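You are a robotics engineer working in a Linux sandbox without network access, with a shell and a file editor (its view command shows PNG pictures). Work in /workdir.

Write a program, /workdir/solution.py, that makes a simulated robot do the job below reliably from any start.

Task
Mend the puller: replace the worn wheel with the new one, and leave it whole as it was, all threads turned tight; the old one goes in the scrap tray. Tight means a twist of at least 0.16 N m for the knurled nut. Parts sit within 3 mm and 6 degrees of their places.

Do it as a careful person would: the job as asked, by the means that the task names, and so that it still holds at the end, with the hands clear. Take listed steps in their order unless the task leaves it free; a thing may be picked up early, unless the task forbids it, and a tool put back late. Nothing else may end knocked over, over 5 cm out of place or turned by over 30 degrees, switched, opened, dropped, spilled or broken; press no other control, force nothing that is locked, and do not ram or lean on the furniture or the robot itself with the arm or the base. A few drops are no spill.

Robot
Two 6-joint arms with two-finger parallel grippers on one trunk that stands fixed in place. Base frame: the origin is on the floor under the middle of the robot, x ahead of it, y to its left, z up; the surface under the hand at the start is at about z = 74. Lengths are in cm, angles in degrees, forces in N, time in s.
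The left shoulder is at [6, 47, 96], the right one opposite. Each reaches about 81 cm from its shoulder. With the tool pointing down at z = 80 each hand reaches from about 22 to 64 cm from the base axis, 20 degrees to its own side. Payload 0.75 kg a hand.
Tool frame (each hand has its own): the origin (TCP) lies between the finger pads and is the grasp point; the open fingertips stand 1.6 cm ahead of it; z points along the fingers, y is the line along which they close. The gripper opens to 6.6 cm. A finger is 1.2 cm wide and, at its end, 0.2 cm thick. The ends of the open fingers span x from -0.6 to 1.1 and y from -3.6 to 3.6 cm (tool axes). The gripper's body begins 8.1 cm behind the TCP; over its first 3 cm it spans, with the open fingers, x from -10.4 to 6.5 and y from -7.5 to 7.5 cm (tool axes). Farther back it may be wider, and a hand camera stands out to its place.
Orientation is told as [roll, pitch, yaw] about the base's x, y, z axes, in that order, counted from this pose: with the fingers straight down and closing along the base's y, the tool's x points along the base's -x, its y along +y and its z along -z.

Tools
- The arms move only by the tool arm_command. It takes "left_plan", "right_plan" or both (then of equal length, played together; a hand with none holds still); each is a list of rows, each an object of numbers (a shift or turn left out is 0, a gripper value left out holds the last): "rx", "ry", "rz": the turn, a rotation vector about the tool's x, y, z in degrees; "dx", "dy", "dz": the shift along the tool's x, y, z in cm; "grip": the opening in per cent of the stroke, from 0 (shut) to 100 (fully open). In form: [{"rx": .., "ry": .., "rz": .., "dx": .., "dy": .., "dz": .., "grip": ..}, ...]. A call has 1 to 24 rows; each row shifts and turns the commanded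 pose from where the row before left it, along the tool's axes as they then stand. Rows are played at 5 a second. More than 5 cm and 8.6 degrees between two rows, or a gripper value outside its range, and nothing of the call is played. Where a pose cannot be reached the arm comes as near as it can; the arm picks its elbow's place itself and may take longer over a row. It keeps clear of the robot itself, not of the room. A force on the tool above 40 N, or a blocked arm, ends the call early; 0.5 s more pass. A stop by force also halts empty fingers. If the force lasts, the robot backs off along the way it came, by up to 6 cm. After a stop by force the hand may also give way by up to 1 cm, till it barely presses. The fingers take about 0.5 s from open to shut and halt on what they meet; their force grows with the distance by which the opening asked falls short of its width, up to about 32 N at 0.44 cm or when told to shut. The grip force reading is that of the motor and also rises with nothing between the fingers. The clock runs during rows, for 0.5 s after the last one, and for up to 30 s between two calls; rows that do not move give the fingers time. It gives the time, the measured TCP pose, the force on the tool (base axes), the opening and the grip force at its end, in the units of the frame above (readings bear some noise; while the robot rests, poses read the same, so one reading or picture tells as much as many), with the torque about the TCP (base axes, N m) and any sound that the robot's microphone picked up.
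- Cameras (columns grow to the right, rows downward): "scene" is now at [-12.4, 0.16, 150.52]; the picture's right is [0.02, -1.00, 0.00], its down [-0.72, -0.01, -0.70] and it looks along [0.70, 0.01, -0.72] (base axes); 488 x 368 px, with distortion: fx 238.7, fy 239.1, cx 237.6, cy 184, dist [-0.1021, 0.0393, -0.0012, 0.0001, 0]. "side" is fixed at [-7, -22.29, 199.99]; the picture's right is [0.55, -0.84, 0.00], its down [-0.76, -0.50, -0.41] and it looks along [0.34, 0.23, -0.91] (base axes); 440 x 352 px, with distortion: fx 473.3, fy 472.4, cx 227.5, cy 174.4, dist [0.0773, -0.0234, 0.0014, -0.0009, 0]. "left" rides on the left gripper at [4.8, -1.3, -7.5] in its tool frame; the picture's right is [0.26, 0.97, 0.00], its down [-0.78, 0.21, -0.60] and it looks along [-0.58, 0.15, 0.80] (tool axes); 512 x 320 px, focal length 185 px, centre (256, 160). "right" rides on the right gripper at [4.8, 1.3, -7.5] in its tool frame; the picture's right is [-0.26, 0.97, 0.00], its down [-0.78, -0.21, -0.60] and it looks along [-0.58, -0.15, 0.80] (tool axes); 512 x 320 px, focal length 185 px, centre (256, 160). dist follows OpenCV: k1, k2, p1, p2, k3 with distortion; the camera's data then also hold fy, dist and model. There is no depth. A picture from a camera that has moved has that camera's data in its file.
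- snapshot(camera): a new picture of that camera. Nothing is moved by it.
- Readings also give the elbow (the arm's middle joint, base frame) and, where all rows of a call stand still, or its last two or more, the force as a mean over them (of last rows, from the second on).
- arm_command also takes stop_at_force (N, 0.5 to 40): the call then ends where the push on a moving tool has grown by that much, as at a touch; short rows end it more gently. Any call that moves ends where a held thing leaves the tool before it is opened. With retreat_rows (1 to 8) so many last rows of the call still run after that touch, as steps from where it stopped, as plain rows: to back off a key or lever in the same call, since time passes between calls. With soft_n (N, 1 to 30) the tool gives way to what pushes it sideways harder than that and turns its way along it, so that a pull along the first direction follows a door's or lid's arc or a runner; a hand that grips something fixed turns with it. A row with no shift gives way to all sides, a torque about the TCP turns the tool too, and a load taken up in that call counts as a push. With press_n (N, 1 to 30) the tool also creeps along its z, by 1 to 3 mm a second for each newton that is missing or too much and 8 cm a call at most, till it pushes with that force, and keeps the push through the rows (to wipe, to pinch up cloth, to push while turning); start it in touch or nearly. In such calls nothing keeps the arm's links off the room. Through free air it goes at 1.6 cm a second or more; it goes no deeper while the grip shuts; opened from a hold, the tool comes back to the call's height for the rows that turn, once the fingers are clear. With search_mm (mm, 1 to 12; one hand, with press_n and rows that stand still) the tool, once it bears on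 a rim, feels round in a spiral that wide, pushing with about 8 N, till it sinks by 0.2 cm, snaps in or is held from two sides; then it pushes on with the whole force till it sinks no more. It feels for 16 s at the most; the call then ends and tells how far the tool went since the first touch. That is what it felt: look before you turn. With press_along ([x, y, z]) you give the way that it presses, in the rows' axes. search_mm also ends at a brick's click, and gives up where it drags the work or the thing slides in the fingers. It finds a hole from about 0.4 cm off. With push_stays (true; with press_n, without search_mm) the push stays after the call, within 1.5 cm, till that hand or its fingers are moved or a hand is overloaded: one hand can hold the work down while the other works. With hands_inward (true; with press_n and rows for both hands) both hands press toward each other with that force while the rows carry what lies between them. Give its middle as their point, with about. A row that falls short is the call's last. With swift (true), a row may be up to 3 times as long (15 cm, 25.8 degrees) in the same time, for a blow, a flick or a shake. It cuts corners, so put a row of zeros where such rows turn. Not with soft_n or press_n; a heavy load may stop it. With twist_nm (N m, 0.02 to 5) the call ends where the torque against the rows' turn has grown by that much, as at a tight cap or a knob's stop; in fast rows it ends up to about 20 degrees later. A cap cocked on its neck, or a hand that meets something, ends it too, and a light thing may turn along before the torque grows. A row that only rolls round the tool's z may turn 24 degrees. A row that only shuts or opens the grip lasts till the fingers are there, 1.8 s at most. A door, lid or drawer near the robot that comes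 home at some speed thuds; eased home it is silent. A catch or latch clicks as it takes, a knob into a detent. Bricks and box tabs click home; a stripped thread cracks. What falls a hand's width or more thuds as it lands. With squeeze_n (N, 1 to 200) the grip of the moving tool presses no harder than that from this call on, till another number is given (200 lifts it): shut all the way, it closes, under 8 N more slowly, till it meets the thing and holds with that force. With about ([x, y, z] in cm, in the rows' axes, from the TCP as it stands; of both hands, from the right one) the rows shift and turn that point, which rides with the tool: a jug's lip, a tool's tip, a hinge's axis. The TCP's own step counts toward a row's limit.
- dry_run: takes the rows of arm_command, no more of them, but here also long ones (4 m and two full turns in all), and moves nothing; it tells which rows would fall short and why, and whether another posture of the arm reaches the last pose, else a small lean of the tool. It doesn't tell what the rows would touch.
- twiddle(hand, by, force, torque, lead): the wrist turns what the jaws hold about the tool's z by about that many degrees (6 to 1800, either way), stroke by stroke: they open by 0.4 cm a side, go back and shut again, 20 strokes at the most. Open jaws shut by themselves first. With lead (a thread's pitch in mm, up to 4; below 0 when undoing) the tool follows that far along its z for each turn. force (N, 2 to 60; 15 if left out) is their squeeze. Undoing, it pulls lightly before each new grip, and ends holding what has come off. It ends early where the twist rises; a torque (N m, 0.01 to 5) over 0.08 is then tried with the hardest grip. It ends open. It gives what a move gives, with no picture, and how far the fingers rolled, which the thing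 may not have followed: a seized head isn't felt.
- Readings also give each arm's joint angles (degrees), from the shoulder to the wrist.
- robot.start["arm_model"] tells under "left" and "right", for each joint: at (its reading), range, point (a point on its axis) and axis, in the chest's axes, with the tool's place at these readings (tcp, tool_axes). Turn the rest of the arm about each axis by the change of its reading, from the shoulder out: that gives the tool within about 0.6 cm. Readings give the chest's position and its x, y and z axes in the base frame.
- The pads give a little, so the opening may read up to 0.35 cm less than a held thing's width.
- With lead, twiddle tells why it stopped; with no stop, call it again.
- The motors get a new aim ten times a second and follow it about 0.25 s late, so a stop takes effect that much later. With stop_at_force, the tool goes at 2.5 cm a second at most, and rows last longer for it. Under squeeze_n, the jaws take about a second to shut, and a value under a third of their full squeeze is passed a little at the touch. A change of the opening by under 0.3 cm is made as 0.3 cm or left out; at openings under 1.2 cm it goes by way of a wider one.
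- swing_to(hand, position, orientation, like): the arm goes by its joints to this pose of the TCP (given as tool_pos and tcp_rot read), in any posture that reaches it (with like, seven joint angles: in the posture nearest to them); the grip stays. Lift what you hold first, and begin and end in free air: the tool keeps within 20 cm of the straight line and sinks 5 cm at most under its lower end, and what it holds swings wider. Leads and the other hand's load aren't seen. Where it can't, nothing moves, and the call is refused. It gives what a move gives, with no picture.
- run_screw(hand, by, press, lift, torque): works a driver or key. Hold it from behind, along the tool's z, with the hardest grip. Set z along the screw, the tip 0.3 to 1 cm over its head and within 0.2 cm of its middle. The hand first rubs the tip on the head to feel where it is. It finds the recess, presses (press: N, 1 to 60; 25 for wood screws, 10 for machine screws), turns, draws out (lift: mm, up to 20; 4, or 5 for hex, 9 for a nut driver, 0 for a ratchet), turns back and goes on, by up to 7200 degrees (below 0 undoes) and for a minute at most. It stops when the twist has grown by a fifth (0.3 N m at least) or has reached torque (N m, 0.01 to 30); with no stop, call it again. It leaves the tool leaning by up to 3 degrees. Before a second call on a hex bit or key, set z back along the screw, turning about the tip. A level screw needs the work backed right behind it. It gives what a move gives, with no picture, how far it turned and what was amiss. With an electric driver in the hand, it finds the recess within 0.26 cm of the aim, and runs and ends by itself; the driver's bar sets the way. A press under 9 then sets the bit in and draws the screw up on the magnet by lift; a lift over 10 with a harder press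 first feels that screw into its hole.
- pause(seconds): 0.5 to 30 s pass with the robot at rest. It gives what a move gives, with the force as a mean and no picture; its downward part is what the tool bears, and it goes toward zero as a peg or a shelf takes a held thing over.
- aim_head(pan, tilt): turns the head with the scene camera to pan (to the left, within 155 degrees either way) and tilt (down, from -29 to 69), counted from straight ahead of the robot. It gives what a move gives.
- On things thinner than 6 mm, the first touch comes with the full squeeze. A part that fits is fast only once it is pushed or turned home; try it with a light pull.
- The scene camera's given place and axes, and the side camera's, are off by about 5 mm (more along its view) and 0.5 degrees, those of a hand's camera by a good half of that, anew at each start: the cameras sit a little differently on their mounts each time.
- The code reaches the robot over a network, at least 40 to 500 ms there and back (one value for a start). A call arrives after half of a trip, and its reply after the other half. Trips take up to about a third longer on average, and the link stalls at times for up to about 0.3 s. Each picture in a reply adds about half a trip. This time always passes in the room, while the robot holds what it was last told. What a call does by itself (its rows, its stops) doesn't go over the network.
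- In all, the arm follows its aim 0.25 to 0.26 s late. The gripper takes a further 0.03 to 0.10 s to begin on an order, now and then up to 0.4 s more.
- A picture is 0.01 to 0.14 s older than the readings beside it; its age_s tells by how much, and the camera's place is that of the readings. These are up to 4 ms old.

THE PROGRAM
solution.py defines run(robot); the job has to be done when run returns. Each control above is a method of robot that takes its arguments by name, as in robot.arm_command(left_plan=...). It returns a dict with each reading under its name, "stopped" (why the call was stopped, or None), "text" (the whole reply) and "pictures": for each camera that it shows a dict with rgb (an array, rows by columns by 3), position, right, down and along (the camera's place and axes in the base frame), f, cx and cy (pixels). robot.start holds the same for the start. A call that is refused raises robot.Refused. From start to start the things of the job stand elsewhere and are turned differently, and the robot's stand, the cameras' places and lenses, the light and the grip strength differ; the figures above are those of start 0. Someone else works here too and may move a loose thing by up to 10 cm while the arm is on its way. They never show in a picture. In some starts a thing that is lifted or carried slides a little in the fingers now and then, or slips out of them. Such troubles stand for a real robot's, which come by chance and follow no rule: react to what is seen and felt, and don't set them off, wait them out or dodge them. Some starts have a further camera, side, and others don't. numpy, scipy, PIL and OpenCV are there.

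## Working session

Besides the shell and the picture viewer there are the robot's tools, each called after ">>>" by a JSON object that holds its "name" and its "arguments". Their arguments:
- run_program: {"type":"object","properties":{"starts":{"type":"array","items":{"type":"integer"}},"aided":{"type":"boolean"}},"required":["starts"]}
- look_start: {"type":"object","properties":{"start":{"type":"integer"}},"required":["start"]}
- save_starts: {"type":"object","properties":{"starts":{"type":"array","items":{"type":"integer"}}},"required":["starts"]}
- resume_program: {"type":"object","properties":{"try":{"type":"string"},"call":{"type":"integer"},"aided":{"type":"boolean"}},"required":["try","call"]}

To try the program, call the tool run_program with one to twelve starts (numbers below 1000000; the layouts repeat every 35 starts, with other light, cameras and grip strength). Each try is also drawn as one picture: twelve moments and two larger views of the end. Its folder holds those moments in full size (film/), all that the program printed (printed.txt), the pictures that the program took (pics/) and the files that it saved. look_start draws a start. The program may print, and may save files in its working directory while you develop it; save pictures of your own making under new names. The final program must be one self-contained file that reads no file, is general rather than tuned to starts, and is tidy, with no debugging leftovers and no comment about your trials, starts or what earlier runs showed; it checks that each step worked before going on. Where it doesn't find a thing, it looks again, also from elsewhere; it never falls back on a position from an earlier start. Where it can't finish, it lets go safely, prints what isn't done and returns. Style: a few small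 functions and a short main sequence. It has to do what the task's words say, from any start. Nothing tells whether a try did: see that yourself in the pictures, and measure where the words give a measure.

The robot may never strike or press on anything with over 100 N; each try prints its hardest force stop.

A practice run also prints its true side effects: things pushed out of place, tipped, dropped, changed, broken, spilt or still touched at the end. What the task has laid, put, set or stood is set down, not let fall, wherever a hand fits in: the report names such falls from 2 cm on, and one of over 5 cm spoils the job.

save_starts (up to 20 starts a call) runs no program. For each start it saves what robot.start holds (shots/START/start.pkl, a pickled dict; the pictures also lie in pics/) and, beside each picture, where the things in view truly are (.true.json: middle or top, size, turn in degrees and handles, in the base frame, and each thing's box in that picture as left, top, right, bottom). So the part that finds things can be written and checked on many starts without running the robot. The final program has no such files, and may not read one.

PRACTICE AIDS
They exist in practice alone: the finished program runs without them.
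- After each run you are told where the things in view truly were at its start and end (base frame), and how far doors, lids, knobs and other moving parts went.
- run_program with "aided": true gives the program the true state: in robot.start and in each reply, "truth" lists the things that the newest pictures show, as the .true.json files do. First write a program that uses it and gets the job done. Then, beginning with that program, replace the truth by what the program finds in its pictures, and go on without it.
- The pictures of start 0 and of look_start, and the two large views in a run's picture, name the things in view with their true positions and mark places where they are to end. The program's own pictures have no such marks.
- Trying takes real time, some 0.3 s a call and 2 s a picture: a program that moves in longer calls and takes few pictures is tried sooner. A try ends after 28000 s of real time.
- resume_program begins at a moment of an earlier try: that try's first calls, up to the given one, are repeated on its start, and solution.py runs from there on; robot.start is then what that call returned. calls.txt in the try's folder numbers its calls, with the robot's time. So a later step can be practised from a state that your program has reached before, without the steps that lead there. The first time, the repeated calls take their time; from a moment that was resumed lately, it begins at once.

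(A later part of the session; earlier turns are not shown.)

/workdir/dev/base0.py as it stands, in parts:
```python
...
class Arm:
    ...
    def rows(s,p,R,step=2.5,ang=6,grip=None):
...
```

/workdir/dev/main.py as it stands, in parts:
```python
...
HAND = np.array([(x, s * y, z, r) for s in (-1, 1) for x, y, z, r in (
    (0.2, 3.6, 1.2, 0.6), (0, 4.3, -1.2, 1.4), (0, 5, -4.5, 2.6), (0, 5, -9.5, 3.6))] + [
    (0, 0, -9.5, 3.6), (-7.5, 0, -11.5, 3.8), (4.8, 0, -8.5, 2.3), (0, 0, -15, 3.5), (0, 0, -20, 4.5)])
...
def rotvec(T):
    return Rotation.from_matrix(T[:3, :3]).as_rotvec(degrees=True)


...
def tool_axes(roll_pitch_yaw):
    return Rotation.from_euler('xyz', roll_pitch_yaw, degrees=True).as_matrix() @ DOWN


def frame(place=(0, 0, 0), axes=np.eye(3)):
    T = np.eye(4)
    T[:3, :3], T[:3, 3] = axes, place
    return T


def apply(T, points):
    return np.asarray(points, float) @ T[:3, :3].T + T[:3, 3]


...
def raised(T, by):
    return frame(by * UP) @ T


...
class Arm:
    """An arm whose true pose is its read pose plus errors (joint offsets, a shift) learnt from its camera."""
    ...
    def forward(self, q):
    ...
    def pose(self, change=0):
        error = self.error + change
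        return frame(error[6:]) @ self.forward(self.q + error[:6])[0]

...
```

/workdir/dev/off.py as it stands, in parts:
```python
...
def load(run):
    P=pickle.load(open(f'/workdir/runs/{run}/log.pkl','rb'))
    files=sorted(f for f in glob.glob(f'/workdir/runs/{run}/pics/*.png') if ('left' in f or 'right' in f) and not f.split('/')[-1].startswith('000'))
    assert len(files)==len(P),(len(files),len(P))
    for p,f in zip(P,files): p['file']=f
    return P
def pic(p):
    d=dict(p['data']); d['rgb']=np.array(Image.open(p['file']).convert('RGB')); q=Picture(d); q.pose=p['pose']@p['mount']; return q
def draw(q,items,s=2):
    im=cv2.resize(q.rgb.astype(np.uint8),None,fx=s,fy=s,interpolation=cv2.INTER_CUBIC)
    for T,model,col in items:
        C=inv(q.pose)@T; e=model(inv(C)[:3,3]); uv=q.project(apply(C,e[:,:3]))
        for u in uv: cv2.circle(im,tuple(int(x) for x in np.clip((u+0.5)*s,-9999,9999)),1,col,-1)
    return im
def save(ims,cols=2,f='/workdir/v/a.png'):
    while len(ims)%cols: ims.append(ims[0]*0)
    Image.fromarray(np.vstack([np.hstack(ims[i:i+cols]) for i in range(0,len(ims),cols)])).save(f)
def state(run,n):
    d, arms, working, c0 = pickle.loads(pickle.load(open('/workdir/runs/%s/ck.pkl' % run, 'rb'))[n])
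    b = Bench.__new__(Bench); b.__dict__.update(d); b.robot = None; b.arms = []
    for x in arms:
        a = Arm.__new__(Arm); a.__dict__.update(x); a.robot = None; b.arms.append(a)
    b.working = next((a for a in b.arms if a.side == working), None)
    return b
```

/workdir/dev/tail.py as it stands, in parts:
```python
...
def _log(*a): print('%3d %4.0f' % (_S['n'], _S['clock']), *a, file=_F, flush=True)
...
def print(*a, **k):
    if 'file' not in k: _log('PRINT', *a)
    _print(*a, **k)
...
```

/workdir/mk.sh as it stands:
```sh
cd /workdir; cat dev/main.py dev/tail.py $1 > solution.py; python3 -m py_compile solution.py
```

```bash
cd /workdir && cat > lg.sh <<'EOF'
# lg.sh run from to
awk -v a=$2 -v b=$3 '$1>=a && $1<=b' runs/$1/log.txt | grep -v "${4:-zzzz}" | cut -c1-${5:-165}
EOF
sh lg.sh 022_start3 145 158 "match\|fit9"; echo; sh lg.sh 022_start3 304 345 "match\|fit9\|grip 100"; echo;  sh lg.sh 022_start4 155 166 "match\|fit9"; echo; sh lg.sh 022_start5 114 124 "match\|fit9"
```

```text
145  300    r move [-0.91 -0.43  6.64] miss [ 0.02 -0.05  0.01] 0.4 F [-2.8 -5.3  2.2] w 6.58
146  302    r move [-0.45 -0.21  5.78] miss [ 0.13  0.22 -0.04] 0.2 F [-2.1 -5.8  2.2] w 6.58
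147  304    grip 0 5.49 8.7
148  306    r move [-0.11 -0.05  7.31] miss [-0.09 -0.04 -0.91] 0.5 F [  5.8   9.4 -10.3] w 5.49
149  309    !! ['stopped in row 5 (right hand): the held thing left the tool; the commanded pose is now the measured one']
149  309 PRINT Setback: the worn wheel slipped out of the fingers.
149  309 == recover  worn wheel
150  310    grip 100 6.58 0.0
151  312    r move [-2.86 -1.29 17.5 ] miss [-0.12 -0.12 -1.22] 1.1 F [ 3.   6.8 -3. ] w 6.58
152  315    r move [-3.52 -5.05 22.54] miss [-0.07  0.02  0.38] 0.5 F [-5.3 -6.  -1.7] w 6.58
153  315    fit_part worn wheel -> ([38.43 -0.39 77.42],0.85)
153  315    height_on_shaft worn wheel -> 3.42
154  315    plan worn wheel -> (17.37,right,30,-30,[ 39.23 -15.61  74.4 ],[ 39.57 -15.97  76.78])
154  315 == take_off right  worn wheel 30 -30
155  319    r move [-6.58 -3.09 17.5 ] miss [-0.03  0.    0.17] 0.5 F [0.2 0.8 2.6] w 6.58
157  322    r move [-1.58 -0.74  7.94] miss [ 0.03  0.1  -0.13] 0.2 F [-2.9 -5.   2.5] w 6.58

305  618    roll -310 [0.1, -0.11, -0.01] [-5.4, -8.0, -1.7] j6 -154.8
306  620    r move [ 0.    0.   16.04] miss [-0.15  0.05 -0.23] 0.3 F [ 1.   1.6 -3.9] w 6.61
307  622    r move [ 0.    0.   15.04] miss [0.03 0.15 0.75] 0.6 F [1.9 3.2 0.4] w 6.61
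308  623    grip 0 3.64 33.5
309  627    !! ['stopped in row 12 (right hand): the held thing left the tool; the commanded pose is now the measured one']
309  627    roll 313 [-0.11, 0.13, 0.0] [0.8, 0.2, 1.0] j6 -8.7
309  627 PRINT Setback: the nut slipped out of the fingers.
309  627 == recover  nut
311  630    r move [-0.01  0.21 18.97] miss [ 0.04  0.09 -0.12] 0.3 F [ -7.  -10.2  -2.1] w 6.61
312  632    r move [-3.52 -5.05 22.54] miss [-0.23 -0.16 -0.39] 0.5 F [5.  7.3 1.1] w 6.61
313  632    TRUE knurled nut [ 0.   0.  12.6] tilt 0 yaw -58.0
313  632    fit_part nut -> ([38.44 -0.42 86.73],0.86)
313  632    height_on_shaft nut -> 12.73
314  635    r move [ 0.    0.   18.72] miss [0.1  0.03 1.26] 1.1 F [-2.4 -4.8  0.1] w 6.61
316  638    r move [ 0.    0.   18.22] miss [ 0.07 -0.07 -1.05] 1.1 F [-6.6 -9.6 -1.2] w 6.61
318  641    r move [ 0.    0.   16.72] miss [-0.01  0.06 -0.61] 0.5 F [ 8.4 13.1  1. ] w 6.61
319  642    r move [ 0.    0.   15.72] miss [-0.04 -0.03  0.07] 0.2 F [ 9.  14.6  0.6] w 6.61
319  642 == tighten right  0
321  646    roll -152 [-0.19, 0.04, -0.01] [7.7, 12.6, 0.2] j6 -154.5
322  648    r move [ 0.    0.   16.64] miss [-0.03 -0.02  0.27] 0.3 F [-4.6 -7.5 -1.8] w 6.61
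323  649    r move [ 0.    0.   15.64] miss [-0.02  0.15  0.18] 0.4 F [1.2 2.1 2.2] w 6.61
324  651    grip 0 0.0 25.6
324  651 PRINT Setback: the fingers did not close on the nut.
324  651 == recover  nut
326  654    r move [-0.08  0.11 18.52] miss [0.03 0.05 0.52] 0.4 F [-0.6 -1.9  0.7] w 6.58
328  662    r move [-3.52 -5.05 22.54] miss [ 0.13 -0.07 -0.51] 0.3 F [ 4.6  7.2 -0.2] w 6.58
329  662    fit_part nut -> ([38.45 -0.42 86.71],0.95)
329  662    height_on_shaft nut -> 12.71
330  665    r move [ 0.    0.   18.72] miss [ 0.16 -0.14  1.53] 1.0 F [-2.7 -5.   0.3] w 6.58
332  668    r move [ 0.    0.   18.22] miss [-0.13  0.04 -0.97] 1.0 F [1.5 0.8 1.8] w 6.58
334  671    r move [ 0.    0.   16.72] miss [-0.21  0.02 -0.83] 0.9 F [ 7.9 13.5  0.4] w 6.58
335  672    r move [ 0.    0.   15.72] miss [-0.08  0.09  0.05] 0.3 F [ 9.  14.2 -0.1] w 6.58
335  672 == tighten right  0
337  676    roll -152 [0.14, -0.14, 0.01] [2.5, 3.4, -1.6] j6 -154.5
338  678    r move [ 0.    0.   16.64] miss [0.05 0.03 0.39] 0.5 F [ -6.4 -10.   -2. ] w 6.58
339  680    r move [ 0.    0.   15.64] miss [ 0.   -0.04 -0.13] 0.1 F [-1.8 -3.2  0.6] w 6.58
340  681    grip 0 0.0 26.1
340  681 PRINT Setback: the fingers did not close on the nut.
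340  681 == recover  nut
342  684    r move [-0.12  0.11 18.44] miss [ 0.  -0.   0.4] 0.4 F [-6.3 -9.9 -1.9] w 6.58
344  692    r move [-3.52 -5.05 22.54] miss [-0.02 -0.19 -0.44] 0.4 F [ 6.   7.1 -0.2] w 6.58
345  692    fit_part nut -> ([38.46 -0.43 86.72],0.90)
345  692    height_on_shaft nut -> 12.72

155  307    r move [ 1.81 15.98  2.38] miss [ 0.    0.05 -0.04] 0.2 F [-6.3 -9.3  2.1] w 6.57
156  308    grip 0 5.45 32.7
157  310    r move [ 1.84 16.07  5.34] miss [-0.26 -0.28 -1.16] 1.1 F [ 8.7 11.6 -4.6] w 5.45
157  310 == put_on right  [42.92 -9.94 79.78]
158  312    !! ['stopped in row 5 (right hand): the held thing left the tool; the commanded pose is now the measured one']
158  312 PRINT Setback: the new wheel slipped out of the fingers.
158  312 == recover  new wheel
159  314    grip 100 6.6 0.0
160  316    r move [ 0.64 14.75 19.61] miss [-0.06 -0.01 -1.17] 0.7 F [ 8.4 12.1 -0.7] w 6.60
161  318    r move [-4.37 -4.33 22.54] miss [0.04 0.03 0.51] 0.9 F [5.6 5.9 0.2] w 6.60
162  318    TRUE wheel [ 0.2 16.7  0. ] tilt 0 yaw 65.0
162  318    fit_part new wheel -> ([43.4  -9.99 75.85],0.28)
162  318    height_on_shaft new wheel -> None
162  318 == search right  new wheel
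163  321    r move [-4.13  8.22 20.56] miss [-0.05  0.13  0.15] 0.3 F [-3.8 -5.3 -0.3] w 6.60
164  321    fit_part new wheel -> ([43.65  6.46 73.97],0.89)
164  321    plan new wheel -> (3.71,right,30,0,[43.42 -9.94 77.4 ],[42.92 -9.94 79.78])
164  321 == pick_up right  new wheel 30 0
165  324    r move [-3.23 11.49 11.9 ] miss [ 0.19 -0.11  0.17] 0.4 F [2.3 1.3 2.1] w 6.60
166  324    fit_part new wheel -> ([43.73  6.34 73.95],0.94)

114  209    grip 0 3.11 8.5
115  211    l move [-0.1   0.43  9.47] miss [-0.03  0.07 -0.75] 0.5 F [ 3.6 -4.6 -6.9] w 3.11
116  213    l move [-0.1   0.43 18.42] miss [-0.06  0.22 -0.13] 0.7 F [ 0.4 -0.5 -4.8] w 3.11
117  215    grip 0 3.08 29.1
117  215 == lay_down left  [ 34.69 -12.4   74.  ] [ 34.47 -11.95  76.38]
118  219    !! ['heard: thud', 'stopped in row 12 (left hand): the held thing left the tool; the commanded pose is now the measured one']
118  219 PRINT Setback: the sleeve slipped out of the fingers.
118  219 == recover  sleeve
119  220    grip 100 6.6 0.0
120  222    l move [-11.72 -12.31  17.5 ] miss [ 0.14  0.3  -1.13] 0.9 F [ 4.3 -7.6 -1.2] w 6.60
121  225    l move [-4.14  4.55 22.54] miss [-0.1   0.22 -0.08] 0.9 F [ 4.2 -5.  -0.8] w 6.60
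122  225    TRUE spacer sleeve [ -7.1 -20.1   0. ] tilt 0 yaw -85.0
122  225    fit_part sleeve -> ([43.66  5.61 78.68],0.39)
122  225    height_on_shaft sleeve -> None
122  225 == search left  sleeve
123  228    l move [-13.09  -9.11  20.61] miss [-0.14 -0.22  0.54] 0.6 F [-2.8  6.3 -0.6] w 6.60
124  228    fit_part sleeve -> ([ 36.51 -14.22  74.02],0.85)
124  228    plan worn wheel -> (16.99,left,30,-30,[34.27 20.71 74.4 ],[34.5  21.15 76.78])
124  228 == take_off left  worn wheel 30 -30
```

```bash
cd /workdir && sh lg.sh 022_start7 217 229 "fit9\|grip 100"; sh lg.sh 022_start32 228 240 "fit9\|grip 100";  sh lg.sh 022_start5 231 249 "fit9\|grip 100"; cd dev; python3 - <<'EOF'
from off import *
ims=[]
for run,ns in (('022_start7',(219,221)),('022_start32',(230,232)),('022_start5',(233,235))):
    for p in load(run):
        if p['n'] in ns: ims.append(draw(pic(p),[],1))
save(ims,2)
EOF
```

```text
217  380    fit_part wheel -> ([39.47  0.37 81.96],0.88)
217  380    height_on_shaft wheel -> 7.96
217  380    plan pulley -> (0.33,left,10,0,[39.47  0.37 84.2 ],[39.37  0.51 86.6 ])
217  380 == pick_up left  pulley 10 0
218  383    l move [-12.77   0.32  13.23] miss [ 0.07 -0.3   0.51] 0.9 F [ 0.8 -0.6  2. ] w 6.59
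219  383    match 0.73 [27.54 -0.41 74.  ]
219  383    fit_part pulley -> ([27.52 -1.32 74.06],0.92)
220  385    l move [-12.3   -0.9    6.34] miss [ 0.1   0.13 -0.06] 0.3 F [-2.8  5.3  1. ] w 6.59
221  385    match 0.77 [27.12 -0.52 74.  ]
221  385    fit_part pulley -> ([27.44 -0.78 74.03],0.41)
221  385 PRINT Setback: the pulley is not where it was.
221  385 == recover  pulley
223  389    l move [-13.01   0.97  17.5 ] miss [-0.11  0.23 -0.61] 0.7 F [-0.6 -0.2 -3.6] w 6.59
223  389 == search left  pulley
224  390    l move [-14.45   3.93  22.54] miss [0.13 0.14 0.29] 0.6 F [ 3.  -7.6  0.4] w 6.59
225  390    match 0.65 [28.32 -0.92 74.  ]
225  390    fit_part pulley -> ([27.46 -1.36 74.04],0.95)
225  390    plan pulley -> (0.33,left,10,0,[39.47  0.37 84.2 ],[39.37  0.51 86.6 ])
225  390 == pick_up left  pulley 10 0
226  393    l move [-12.85   0.17  13.23] miss [-0.03 -0.29  0.36] 0.4 F [-0.4 -0.8  2.3] w 6.59
227  393    match 0.76 [27.46 -0.96 74.  ]
227  393    fit_part pulley -> ([27.54 -1.32 74.06],0.97)
228  395    l move [-12.28  -0.91   6.34] miss [-0.13  0.13 -0.06] 0.5 F [-3.   5.5  1.8] w 6.59
229  395    match 0.69 [27.14 -0.52 74.  ]
229  395    fit_part pulley -> ([27.43 -0.82 74.01],0.37)
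229  395 PRINT Setback: the pulley is not where it was.
229  395 == recover  pulley
229  378    l move [-1.98  2.3  17.5 ] miss [-0.02  0.18 -0.5 ] 0.8 F [ 5.5 -7.3 -1.3] w 6.56
230  378    fit_part wheel -> ([44.26  0.02 82.01],0.88)
230  378    height_on_shaft wheel -> 8.01
230  378    plan pulley -> (1.00,left,20,0,[44.26  0.04 84.2 ],[44.05  0.3  86.62])
230  378 == pick_up left  pulley 20 0
231  381    l move [-13.61  -2.55  12.75] miss [-0.45 -0.14  0.68] 0.8 F [ 1.5 -1.7  3.2] w 6.56
232  381    match 0.71 [31.68 -5.38 74.  ]
232  381    fit_part pulley -> ([32.3  -5.79 73.99],0.44)
232  381 PRINT Setback: the pulley is not where it was.
232  381 == recover  pulley
234  383    l move [-14.78  -1.3   17.5 ] miss [ 0.12 -0.16 -0.68] 0.5 F [ 3.4 -7.1 -1.5] w 6.56
234  383 == search left  pulley
235  385    l move [-14.52  -0.71  22.54] miss [0.05 0.23 0.51] 0.8 F [-3.3  5.8 -1.7] w 6.56
236  385    match 0.74 [32.32 -5.3  74.  ]
236  385    fit_part pulley -> ([32.53 -6.28 74.03],0.97)
236  385    plan pulley -> (1.00,left,20,0,[44.26  0.04 84.2 ],[44.05  0.3  86.62])
236  385 == pick_up left  pulley 20 0
237  387    l move [-13.56  -2.65  12.75] miss [ 0.27 -0.12  0.09] 0.1 F [ 0.5 -1.1  1.9] w 6.56
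238  387    match 0.71 [31.73 -5.38 74.  ]
238  387    fit_part pulley -> ([32.55 -6.15 74.05],1.00)
239  389    l move [-12.48  -4.66   6.17] miss [0.01 0.2  0.02] 0.5 F [-2.1  7.   1.6] w 6.56
240  389    match 0.69 [31.55 -5.15 74.  ]
240  389    fit_part pulley -> ([31.46 -5.13 74.  ],0.31)
240  389 PRINT Setback: the pulley is not where it was.
240  389 == recover  pulley
231  406    fit_part wheel -> ([43.69  5.59 82.  ],0.89)
231  406    height_on_shaft wheel -> 8.00
231  406    plan pulley -> (0.36,left,10,-15,[43.69  5.6  84.2 ],[43.57  5.73 86.6 ])
231  406 == pick_up left  pulley 10 -15
232  408    l move [ 4.67 13.47 13.23] miss [0.13 0.03 0.48] 0.8 F [0.9 0.1 2.3] w 6.60
233  408    match 0.97 [49.32 17.9  74.  ]
233  408    fit_part pulley -> ([49.76 17.51 74.06],0.96)
234  410    l move [ 5.5  12.56  6.34] miss [-0.17 -0.21  0.21] 0.1 F [-4.3  3.1  2.1] w 6.60
235  410    TRUE toothed pulley [11.9   7.9  -0.05] tilt 0 yaw -76.0
235  410    match 0.44 [51.56 15.51 74.  ]
235  410    fit_part pulley -> ([52.13 15.56 74.02],0.10)
235  410 PRINT Setback: the pulley is not where it was.
235  410 == recover  pulley
237  414    l move [ 4.06 13.81 17.5 ] miss [ 0.    0.24 -0.53] 0.7 F [ 0.9 -1.1 -3.7] w 6.60
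237  414 == search left  pulley
238  416    l move [ 0.96 15.35 22.54] miss [-0.04 -0.24  0.18] 0.6 F [ 6.2 -4.8  0.3] w 6.60
239  416    match 0.91 [55.22 13.91 74.  ]
239  416    fit_part pulley -> ([55.53 13.44 74.03],0.89)
239  416    plan pulley -> (34.53,left,40,0,[43.69  5.6  84.2 ],[43.07  5.8  86.48])
239  416 == pick_up left  pulley 40 0
240  419    l move [ 5.46 12.16 10.71] miss [ 0.03 -0.13  0.21] 0.9 F [0.5 0.8 2.5] w 6.60
241  419    match 0.80 [54.13 14.24 74.  ]
241  419    fit_part pulley -> ([55.32 13.5  74.12],0.92)
242  421    l move [8.97 9.7  5.34] miss [-0.1   0.12  0.04] 0.7 F [-4.5  2.7  2.7] w 6.60
243  421    match 0.78 [54.12 14.3  74.  ]
243  421    fit_part pulley -> ([54.61 13.85 74.01],0.19)
243  421 PRINT Setback: the pulley is not where it was.
243  421 == recover  pulley
245  425    l move [ 0.53 15.51 17.5 ] miss [-0.05  0.05 -0.18] 0.4 F [ 4.5 -3.3 -2.7] w 6.60
245  425 == search left  pulley
246  427    l move [ 6.54 11.36 22.54] miss [-0.05  0.    0.09] 0.3 F [-6.5  4.4 -1. ] w 6.60
247  427    match 0.97 [55.32 13.7  74.  ]
247  427    fit_part pulley -> ([55.6  13.4  74.04],0.96)
247  427    plan pulley -> (34.71,left,40,0,[43.69  5.6  84.2 ],[43.07  5.8  86.48])
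247  427 == pick_up left  pulley 40 0
248  430    l move [ 5.53 12.13 10.71] miss [ 0.26 -0.1   0.15] 0.4 F [1.3 1.  1.8] w 6.60
249  430    match 0.83 [54.  14.4 74. ]
249  430    fit_part pulley -> ([53.75 14.56 73.99],0.29)
249  430 PRINT Setback: the pulley is not where it was.
249  430 == recover  pulley
```

View /workdir/v/a.png

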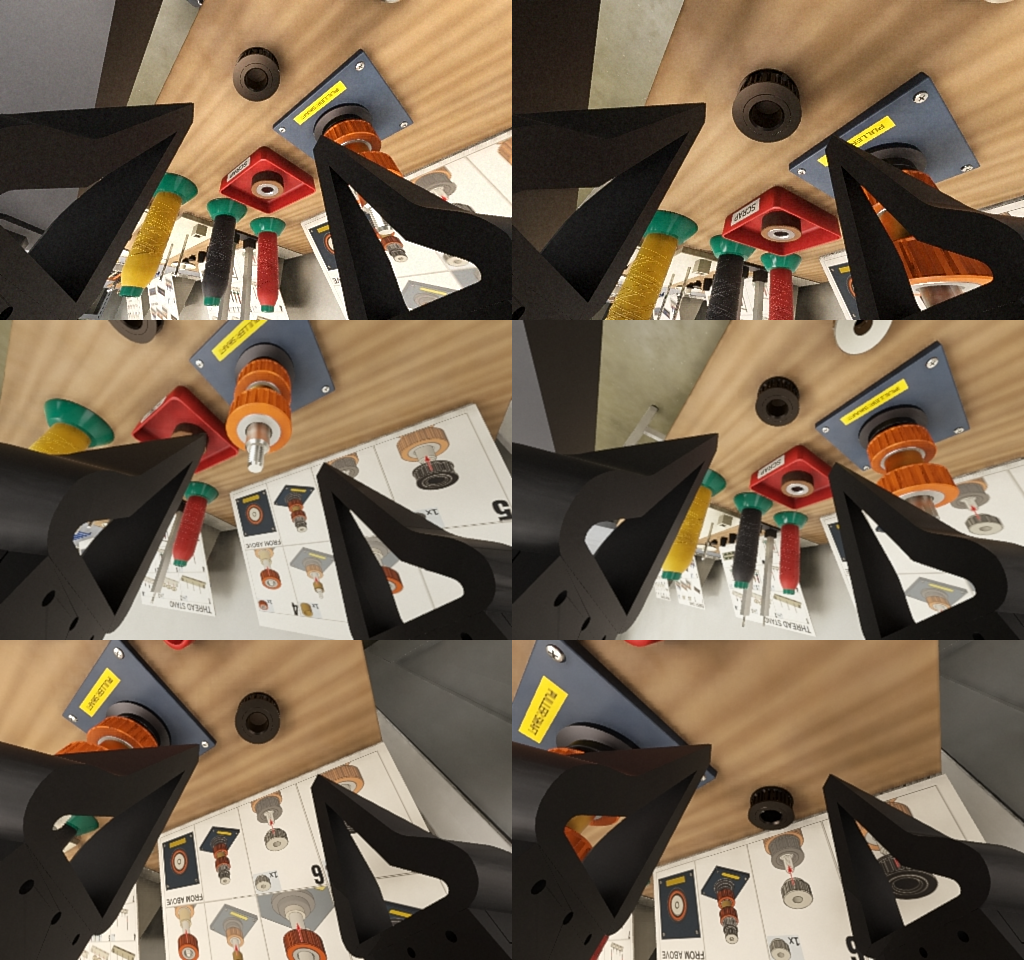

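```bash
cd /workdir && grep "push\|roll -3" runs/022_start10/log.txt | tail -9 | cut -c1-140; grep -h "push" runs/02[12]_*/log.txt | awk '{print $4,$6}' | sort | uniq -c | sort -k2,2 -k3,3n | tr '\n' ';'; echo; sh lg.sh 022_start6 194 220 "match\|grip"; echo; sh lg.sh 022_start4 198 208 "match\|grip"; sh lg.sh 022_start5 134 143 "grip\|fit9"
```

```text
 71  133    push -4 rose 0.24 at [-0.01  0.09 16.01] F [ 7.9 -4.7 -8.7]
 77  145    roll -304 [0.02, 0.04, -0.07] [0.5, -0.3, -0.1] j6 155.5
 78  148    push -4 rose 0.21 at [-0.02  0.04 15.87] F [ 6.1 -3.9 -8.1]
 84  160    roll -304 [-0.01, -0.17, -0.05] [-0.7, 0.1, 2.3] j6 154.7
 85  162    push -4 rose 0.20 at [ 0.    0.02 16.09] F [ 5.8 -4.2 -6.4]
 91  174    roll -304 [0.14, 0.1, -0.08] [1.7, -0.3, 4.0] j6 154.9
 92  176    push -4 rose 0.23 at [-0.01  0.1  16.08] F [ 4.7 -2.7 -7.6]
 98  189    roll -304 [-0.18, -0.18, -0.04] [4.1, -1.5, 1.8] j6 154.5
 99  191    push -4 rose 0.28 at [-0.09  0.27 15.96] F [ 9.4 -5.7 -9.1]
      4 -4 -0.00;      6 -4 0.00;     20 -4 0.01;     23 -4 0.02;     12 -4 0.03;      1 -4 0.07;      2 -4 0.08;      1 -4 0.09;      3 -4 0.12;      1 -4 0.15;      1 -4 0.17;      1 -4 0.20;      1 -4 0.21;      1 -4 0.23;      1 -4 0.24;      1 -4 0.28;      1 -4 0.30;      1 -4 0.41;      1 -4 0.61;      1 -4 0.65;      1 -4 0.70;      1 -4 0.73;      1 -4 1.01;      1 -4 1.07;      1 -4 1.29;      1 -4 1.67;      1 6 -1.43;      1 6 -1.23;      1 6 -1.05;      1 6 -0.75;      1 6 -0.54;
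194  331    l move [-3.55  3.04 19.37] miss [-0.18  0.04 -0.02] 0.7 F [ 7.3 -5.5 -0.8] w 5.44
195  331    TRUE wheel [-3.7  3.1 17. ] tilt 1 yaw -91.0
195  331    held est [-3.67  3.06 17.02] load [0.38 0.   2.3 ]
195  331    fit_part wheel -> ([43.93 14.06 90.98],0.93)
195  331    fit9 share 0.99 [ 0.01  0.03 -0.05 -0.01  0.01 -0.01  0.01  0.02  0.  ]
196  333    l move [ 0.03  0.02 18.93] miss [0.23 0.01 0.8 ] 0.8 F [-6.9  5.8 -1.5] w 5.44
197  333    TRUE wheel [ 0.2  0.1 17.4] tilt 1 yaw -90.0
197  333    held est [ 0.26 -0.02 17.35] load [ 0.42 -0.04  2.34]
197  333    fit_part wheel -> ([47.94 10.98 91.32],0.92)
197  333    fit9 share 0.93 [ 0.02 -0.03  0.1  -0.02  0.04  0.03 -0.01  0.01 -0.01]
198  335    l move [ 0.    0.03 17.76] miss [-0.06  0.01  0.05] 0.2 F [ 1.3 -1.1  1.4] w 5.44
199  337    l move [ 0.    0.03 16.86] miss [-0.07 -0.02 -0.18] 0.2 F [ 1.3 -1.4  1.5] w 5.44
201  340    l move [ 0.    0.03 15.11] miss [ 0.06 -0.1   0.27] 0.2 F [ 0.2 -0.6  2.3] w 5.51
202  342    l move [ 0.    0.03 13.61] miss [ 0.08 -0.15  0.47] 0.5 F [ 1.1 -0.7  7. ] w 5.51
203  343    l move [ 0.    0.03 11.41] miss [ 0.22 -0.23  1.25] 1.6 F [-1.9  0.9 18. ] w 5.51
203  343 PRINT Setback: the wheel does not slide down the shaft.
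203  343 == recover  wheel
204  345    l move [ 0.22 -0.2  19.5 ] miss [-0.22  0.4  -2.6 ] 3.1 F [ 0.9 -0.8 -4.5] w 5.48
206  348    l move [-4.66  4.02 22.54] miss [-0.07  0.15  0.16] 0.7 F [ 7.  -5.8  0.3] w 5.40
207  348    TRUE wheel [-4.9  4.3 21.1] tilt 3 yaw -95.0
207  348    held est [-4.66  4.06 20.29] load [ 0.4  -0.04  2.37]
207  348    fit_part wheel -> ([43.26 15.   94.4 ],0.65)
207  348    fit9 share 0.97 [-0.    0.07 -0.17  0.01 -0.01 -0.01 -0.01 -0.01  0.  ]
207  348    plan wheel -> (0.25,left,10,0,[47.66 11.01 82.  ],[47.53 11.12 84.4 ])
207  348 == put_on left  [47.53 11.12 84.4 ]
208  350    l move [-4.15  3.28 19.21] miss [0.12 0.12 0.18] 0.4 F [-2.2  3.6 -1. ] w 5.40
209  350    TRUE wheel [-4.3  3.6 17.7] tilt 4 yaw -95.0
209  350    held est [-3.71  3.25 17.09] load [0.14 0.08 2.32]
209  350    fit_part wheel -> ([43.89 14.31 91.15],0.76)
209  350    fit9 share 0.94 [-0.01  0.1  -0.02 -0.02  0.05 -0.02 -0.    0.02  0.01]
210  352    l move [-0.29  0.12 18.79] miss [-0.07 -0.13  0.2 ] 0.4 F [-5.5  5.3 -0.9] w 5.40
211  352    TRUE wheel [-0.6  0.1 17.5] tilt 2 yaw -95.0
211  352    held est [-0.06 -0.13 16.75] load [0.21 0.08 2.25]
211  352    fit_part wheel -> ([47.52 10.92 90.82],0.77)
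211  352    fit9 share 0.93 [ 0.08 -0.07 -0.05 -0.01  0.11  0.07  0.01  0.01  0.  ]
212  354    l move [-0.24  0.1  17.52] miss [ 0.   -0.2   0.04] 0.2 F [ 1.2 -2.3  1.9] w 5.40
213  355    l move [-0.24  0.1  16.62] miss [-0.02 -0.04  0.14] 0.3 F [ 1.7 -1.3  1.7] w 5.40
215  358    l move [-0.24  0.1  14.87] miss [ 0.1  -0.06  0.17] 0.6 F [ 0.9 -0.4  1.2] w 5.44
216  360    l move [-0.24  0.1  13.37] miss [ 0.2  -0.09  0.26] 0.6 F [ 1.8 -0.5  4.6] w 5.44
217  362    l move [-0.24  0.1  11.17] miss [ 0.27 -0.23  0.45] 1.0 F [ 4.  -4.8  4.6] w 5.44
218  363    l move [-0.24  0.1   9.97] miss [ 0.2  -0.17  0.48] 0.9 F [ 5.9 -5.5  7.5] w 5.44
219  365    !! ["left hand out of reach, approached as far as the arm can: row 1 (row 1: the arm can't take that pose from this posture; short by 0.0 cm and 3.0 degr
220  367    l move [-1.45  1.08 17.5 ] miss [-1.06  0.84 -2.52] 1.1 F [ 2.1 -1.8 -3.7] w 6.59

198  378    TRUE spacer sleeve [-0.1 -0.3 17. ] tilt 0 yaw -65.0
198  378    held est [ 0.23 -0.16 16.58] load [-0.27 -0.04  2.06]
198  378    fit_part sleeve -> ([ 43.63 -10.11  90.64],0.80)
198  378    fit9 share 0.98 [-0.01 -0.    0.04  0.04 -0.    0.01 -0.02 -0.02 -0.  ]
199  380    r move [-0.18 -0.13 17.35] miss [0.17 0.2  0.18] 0.4 F [0.7 1.1 1.8] w 3.07
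200  382    r move [-0.18 -0.13 16.45] miss [-0.07 -0.01 -0.04] 0.2 F [1.4 1.5 2.2] w 3.07
202  385    r move [-0.18 -0.13 14.7 ] miss [0.01 0.06 0.15] 0.2 F [1.  1.  1.9] w 3.14
203  387    r move [-0.18 -0.13 13.2 ] miss [0.18 0.04 0.03] 0.2 F [0.6 1.6 1.4] w 3.14
204  389    r move [-0.18 -0.13  8.6 ] miss [ 0.16 -0.1   0.17] 0.4 F [4.4 3.1 2.2] w 3.14
205  391    r move [-0.18 -0.13  7.4 ] miss [ 0.06 -0.16 -0.15] 0.5 F [ 0.8 -0.4  1.3] w 3.10
207  395    r move [-0.32 -0.05 17.5 ] miss [-0.06  0.02 -0.56] 1.1 F [ 0.8  0.5 -3.1] w 6.60
208  395    fit9 share 0.95 [-0.05 -0.04  0.01  0.06 -0.02 -0.08 -0.01 -0.01  0.  ]
208  395    fit_part sleeve -> ([ 43.4  -10.    78.81],0.47)
208  395    height_on_shaft sleeve -> None
208  395 PRINT Setback: the sleeve is not seen in its place.
208  395 == recover  sleeve
134  244 == lay_down left  [34.27 20.71 74.4 ] [34.5  21.15 76.78]
135  247    l move [-9.24 15.46  7.22] miss [ 0.11 -0.34  0.26] 1.2 F [0.9 0.4 1. ] w 5.37
136  247    TRUE worn wheel [-9.4 14.5  4.6] tilt 3 yaw -128.0
136  247    held est [-9.29 14.73  5.16] load [0.82 0.   2.21]
136  247    fit_part worn wheel -> ([34.42 20.56 79.  ],0.57)
136  247    match 0.53 [34.6  18.37 74.4 ]
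136  247    match 0.58 [34.71 18.74 74.4 ]
136  247 PRINT Setback: the tray is not where it was.
136  247 == recover  worn wheel
137  250    l move [-9.14 15.12 19.5 ] miss [-0.12  0.05 -0.25] 0.5 F [ 1.5 -0.9 -4.6] w 5.37
139  255    l move [-4.14  4.55 22.54] miss [0.03 0.04 0.13] 0.5 F [-3.9  5.5 -2.6] w 5.37
140  255    TRUE worn wheel [-4.3  4.6 19.8] tilt 21 yaw -60.0
140  255    held est [-4.57  4.99 20.25] load [ 1.09 -0.09  2.24]
140  255    fit_part worn wheel -> ([39.16 10.58 94.15],0.74)
141  255    match 0.81 [34.27 20.21 74.  ]
141  255    match 0.85 [34.21 20.67 74.  ]
141  255    plan worn wheel -> (16.29,left,30,0,[34.21 20.67 74.4 ],[34.45 21.11 76.78])
141  255 == lay_down left  [34.21 20.67 74.4 ] [34.45 21.11 76.78]
142  261    l move [-9.25 15.36  7.45] miss [ 0.   -0.3   0.13] 0.5 F [ 1.3 -0.3  1.8] w 5.37
143  261    TRUE worn wheel [-9.6 14.6  4.3] tilt 3 yaw -129.0
143  261    held est [-9.47 14.75  5.03] load [ 1.06 -0.07  2.35]
143  261    fit_part worn wheel -> ([34.27 20.52 78.92],0.34)
143  261    fit_part worn wheel -> ([34.15 20.13 78.41],0.82)
143  261    match 0.53 [35.21 20.17 74.4 ]
143  261    match 0.59 [34.76 18.95 74.4 ]
143  261 PRINT Setback: the tray is not where it was.
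143  261 == recover  worn wheel
```

```bash
cd /workdir && cat > dev/x1.py <<'EOF'

def _run(robot):
    arm = Arm(robot, 'left')
    here = arm.forward(arm.q)[0]
    def ok(T):
        a = raised(frame((34, T[1,3], 0), T[:3,:3]), T[2,3]); rows = []
        last = here
        for g in (raised(a, 100 - a[2,3]), a):
            r = inv(last) @ g; last = g
            rows.append(dict(zip(('dx','dy','dz','rx','ry','rz'), np.r_[r[:3,3], rotvec(r)].tolist())))
        for x in np.arange(33, 12, -1.0):
            g = frame((x, T[1,3], T[2,3]), T[:3,:3]); r = inv(last) @ g; last = g
            rows.append(dict(zip(('dx','dy','dz','rx','ry','rz'), np.r_[r[:3,3], rotvec(r)].tolist())))
        return robot.r.dry_run(left_plan=rows)['text']
    import re
    for y, z, lean, yaw in [(-4,76.5,0,-70),(-4,76.5,0,0),(-4,76.5,0,-150),(-4,76.5,20,-70),(-4,76.5,20,0),(-4,76.5,40,0),(-4,86,0,0),(-4,86,0,-70),(-4,93,0,0),(-4,93,0,-70),(15,76.5,0,0),(15,76.5,0,-70),(15,76.5,0,-150),(15,76.5,30,0),(28,76.5,0,0),(28,76.5,0,-70),(15,86,30,0),(15,93,30,0),(15,100,30,0)]:
        t = ok(frame((20,y,z), tool_axes([0,-lean,yaw])))
        _log(y,z,lean,yaw, t[:230].replace('\n',' | '))
EOF
sh mk.sh dev/x1.py; cd dev; cat > t7.py <<'EOF'
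from off import *
import collections
for run in sys.argv[1:]:
    ck=pickle.load(open(f'/workdir/runs/{run}/ck.pkl','rb')); P=load(run)
    T={}
    for p in P:
        for t in p['truth']:
            if 'cone' in t['name']: T.setdefault((round(t['centre'][0]/4),round(t['centre'][1]/4)),[]).append((p['n'],tuple(t['centre']),t['size']))
    for k,v in T.items():
        ch=[(b[0],b[1]) for a,b in zip(v,v[1:]) if a[1]!=b[1]]
        if ch: print(run,'cone changes',v[0],ch)
    cones=np.array([v[0][1] for v in T.values()]); out=[]
    for n in ck:
        b=state(run,n); a=b.working
        if a is None or not a.calibrated: continue
        c0=pickle.loads(ck[n])[3]; off=c0-b.axis
        balls=apply(a.pose(),HAND[:,:3])+off
        d=np.hypot(np.maximum(norm(balls[:,None,:2]-cones[:,:2],axis=2)-2.0,0),np.maximum(balls[:,None,2]-91,0))-HAND[:,3:]
        i,j=np.unravel_index(d.argmin(),d.shape); out.append((round(d.min(),1),n,a.side[0],int(i),cones[j][:2].tolist()))
    print(run,sorted(out)[:3])
EOF
python3 t7.py 022_start3 022_start7 022_start26 022_start32 022_start4 021_start2
```

```text
022_start3 cone changes (4, (41.0, -29.2, 82.4), [9.4, 9.4, 16.8]) [(172, (41.0, -29.4, 82.4))]
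022_start3 [(np.float64(-0.6), 171, 'r', 7, [41.0, -29.2]), (np.float64(-0.6), 172, 'r', 7, [41.0, -29.2]), (np.float64(1.9), 168, 'r', 7, [41.0, -29.2])]
022_start7 [(np.float64(8.9), 145, 'r', 9, [41.0, -29.2]), (np.float64(9.1), 146, 'r', 9, [41.0, -29.2]), (np.float64(9.1), 147, 'r', 9, [41.0, -29.2])]
022_start26 [(np.float64(8.4), 152, 'r', 9, [41.0, -29.2]), (np.float64(8.7), 153, 'r', 9, [41.0, -29.2]), (np.float64(8.7), 154, 'r', 9, [41.0, -29.2])]
022_start32 [(np.float64(8.5), 158, 'r', 9, [46.0, -29.2]), (np.float64(8.7), 159, 'r', 9, [46.0, -29.2]), (np.float64(8.8), 160, 'r', 9, [46.0, -29.2])]
022_start4 [(np.float64(4.8), 192, 'r', 3, [33.5, -39.2]), (np.float64(4.8), 193, 'r', 3, [33.5, -39.2]), (np.float64(4.8), 194, 'r', 3, [33.5, -39.2])]
021_start2 [(np.float64(7.9), 175, 'r', 3, [28.5, -29.2]), (np.float64(7.9), 176, 'r', 3, [28.5, -29.2]), (np.float64(8.2), 177, 'r', 3, [28.5, -29.2])]
```

>>> {"name": "run_program", "arguments": {"starts": [26], "aided": false}}

```text
start 26: the program ran to its end; ended at 5 s after 19 calls; force stops 0; side effects: none; picture: runs/023_start26/film.png
truly, at the start (base frame, cm): wheel middle [48.1, 6.8, 75.1], turned -104.0 degrees; spacer sleeve middle [38.5, 0.5, 80.8], turned -90.0 degrees; wheel middle [38.5, 0.5, 83.1], turned -90.0 degrees; toothed pulley middle [38.5, 0.5, 85.2], turned -90.0 degrees; knurled nut middle [38.5, 0.5, 87.3], turned -90.0 degrees; worn wheel middle [38.5, 0.5, 78.5], turned -90.0 degrees; scrap tray top [39.5, -14.7, 74.4], turned -90.0 degrees; binding thread cone middle [28.5, -29.2, 82.4], turned -40.0 degrees; binding thread cone middle [41.0, -29.2, 82.4], turned 10.0 degrees; scrap tray middle [39.5, -14.7, 75.5], turned -90.0 degrees; binding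 thread cone middle [53.5, -29.2, 82.4], turned -90.0 degrees; square post middle [50.0, -39.7, 86.6], turned -90.0 degrees; puller leaflet middle [63.6, 0.8, 87.3], turned -91.0 degrees; square post middle [56.0, -39.7, 86.6], turned -90.0 degrees; post holder middle [53.0, -39.7, 75.6], turned 0.0 degrees
truly, at the end (base frame, cm): wheel middle [48.1, 6.8, 75.1], turned -104.0 degrees; spacer sleeve middle [38.5, 0.5, 80.8], turned -90.0 degrees; wheel middle [38.5, 0.5, 83.1], turned -90.0 degrees; toothed pulley middle [38.5, 0.5, 85.2], turned -90.0 degrees; knurled nut middle [38.5, 0.5, 87.3], turned -90.0 degrees; worn wheel middle [38.5, 0.5, 78.5], turned -90.0 degrees; scrap tray top [39.5, -14.7, 74.4], turned -90.0 degrees; binding thread cone middle [28.5, -29.2, 82.4], turned -40.0 degrees; binding thread cone middle [41.0, -29.2, 82.4], turned 10.0 degrees; scrap tray middle [39.5, -14.7, 75.5], turned -90.0 degrees; binding thread cone middle [53.5, -29.2, 82.4], turned -90.0 degrees; square post middle [50.0, -39.7, 86.6], turned -90.0 degrees; puller leaflet middle [63.6, 0.8, 87.3], turned -91.0 degrees; square post middle [56.0, -39.7, 86.6], turned -90.0 degrees; post holder middle [53.0, -39.7, 75.6], turned 0.0 degrees
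```

```bash
cd /workdir && cut -c10-200 runs/023_start26/log.txt
```

```text
-4 76.5 0 -70 left hand would fall short: row 1, 2, 3, 4, 5, 6, 7, 8, 9, 10, 11, 12, 13, 14, 15, 16, 17, 18, 19, 20, 21, 22, 23 (row 1: the arm is stretched; short by 3.3 cm and 14.0 degrees;
-4 76.5 0 0 left hand would fall short: row 1, 2, 3, 4, 5, 6, 7, 8, 9, 10, 11, 12, 13, 14, 15, 16, 17, 18, 19, 20, 21, 22, 23 (row 1: the arm is stretched; short by 3.3 cm and 0.0 degrees; no
-4 76.5 0 -150 left hand would fall short: row 1, 2, 3, 4, 5, 6, 7, 8, 9, 10, 11, 12, 13, 14, 15, 16, 17, 18, 19, 20, 21, 22, 23 (row 1: the arm is stretched; short by 3.4 cm and 31.0 degrees
-4 76.5 20 -70 left hand would fall short: row 12, 13, 14, 15, 16, 17, 18, 19, 20, 21, 22, 23 (row 12: the arm would meet the robot's body; short by 0.7 cm and 0.0 degrees; no clear posture r
-4 76.5 20 0 left hand would fall short: row 1, 2, 3, 4, 5, 6, 7, 8, 9, 10, 11, 12, 13, 14, 15, 16, 17, 18, 19, 20, 21, 22, 23 (row 1: the arm would meet the other arm; short by 1.9 cm and 2.
-4 76.5 40 0 left hand would fall short: row 9, 10, 11, 12, 13, 14, 15, 16, 17, 18, 19, 20, 21, 22, 23 (row 9: the arm would meet the robot's body; short by 0.9 cm and 0.0 degrees; no clear p
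-4 86 0 0 left hand would fall short: row 1, 2, 3, 4, 5, 6, 7, 8, 9, 10, 11, 12, 13, 14, 15, 16, 17, 18, 19, 20, 21, 22, 23 (row 1: the arm is stretched; short by 3.3 cm and 0.0 degrees; anot
-4 86 0 -70 left hand would fall short: row 1, 2, 3, 4, 5, 6, 7, 8, 9, 10, 11, 12, 13, 14, 15, 16, 17, 18, 19, 20, 21, 22, 23 (row 1: the arm is stretched; short by 3.3 cm and 14.0 degrees; a
-4 93 0 0 left hand would fall short: row 1, 2, 3, 4, 5, 6, 7, 8, 9, 10, 11, 12, 13, 14, 15, 16, 17, 18, 19, 20, 21, 22, 23 (row 1: the arm is stretched; short by 3.3 cm and 0.0 degrees; anot
-4 93 0 -70 left hand would fall short: row 1, 2, 3, 4, 5, 6, 7, 8, 9, 10, 11, 12, 13, 14, 15, 16, 17, 18, 19, 20, 21, 22, 23 (row 1: the arm is stretched; short by 3.3 cm and 14.0 degrees; a
15 76.5 0 0 left hand would fall short: row 16, 17, 18, 19, 20, 21, 22, 23 (row 16: the arm would meet the robot's body; short by 0.4 cm and 0.0 degrees; no clear posture reaches the last pos
15 76.5 0 -70 left hand would fall short: row 13, 14, 15, 16, 17, 18, 19, 20, 21, 22, 23 (row 13: the arm would meet the robot's body; short by 1.1 cm and 0.0 degrees; no clear posture reache
15 76.5 0 -150 left hand would fall short: row 14, 15, 16, 17, 18, 19, 20, 21, 22, 23 (row 14: the arm would meet the robot's body; short by 0.8 cm and 0.0 degrees; no clear posture reaches t
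15 76.5 30 0 left hand would fall short: row 9, 10, 11, 12, 13, 14, 15, 16, 17, 18, 19, 20, 21, 22, 23 (row 9: the arm would meet the robot's body; short by 0.4 cm and 0.0 degrees; no clear p
28 76.5 0 0 left hand would fall short: row 16, 17, 18, 19, 20, 21, 22, 23 (row 16: the arm would meet the robot's body; short by 0.4 cm and 0.0 degrees; no clear posture reaches the last pos
28 76.5 0 -70 left hand would fall short: row 13, 14, 15, 16, 17, 18, 19, 20, 21, 22, 23 (row 13: the arm would meet the robot's body; short by 1.1 cm and 0.0 degrees; no clear posture reache
15 86 30 0 every row is in reach
15 93 30 0 every row is in reach
15 100 30 0 every row is in reach
```

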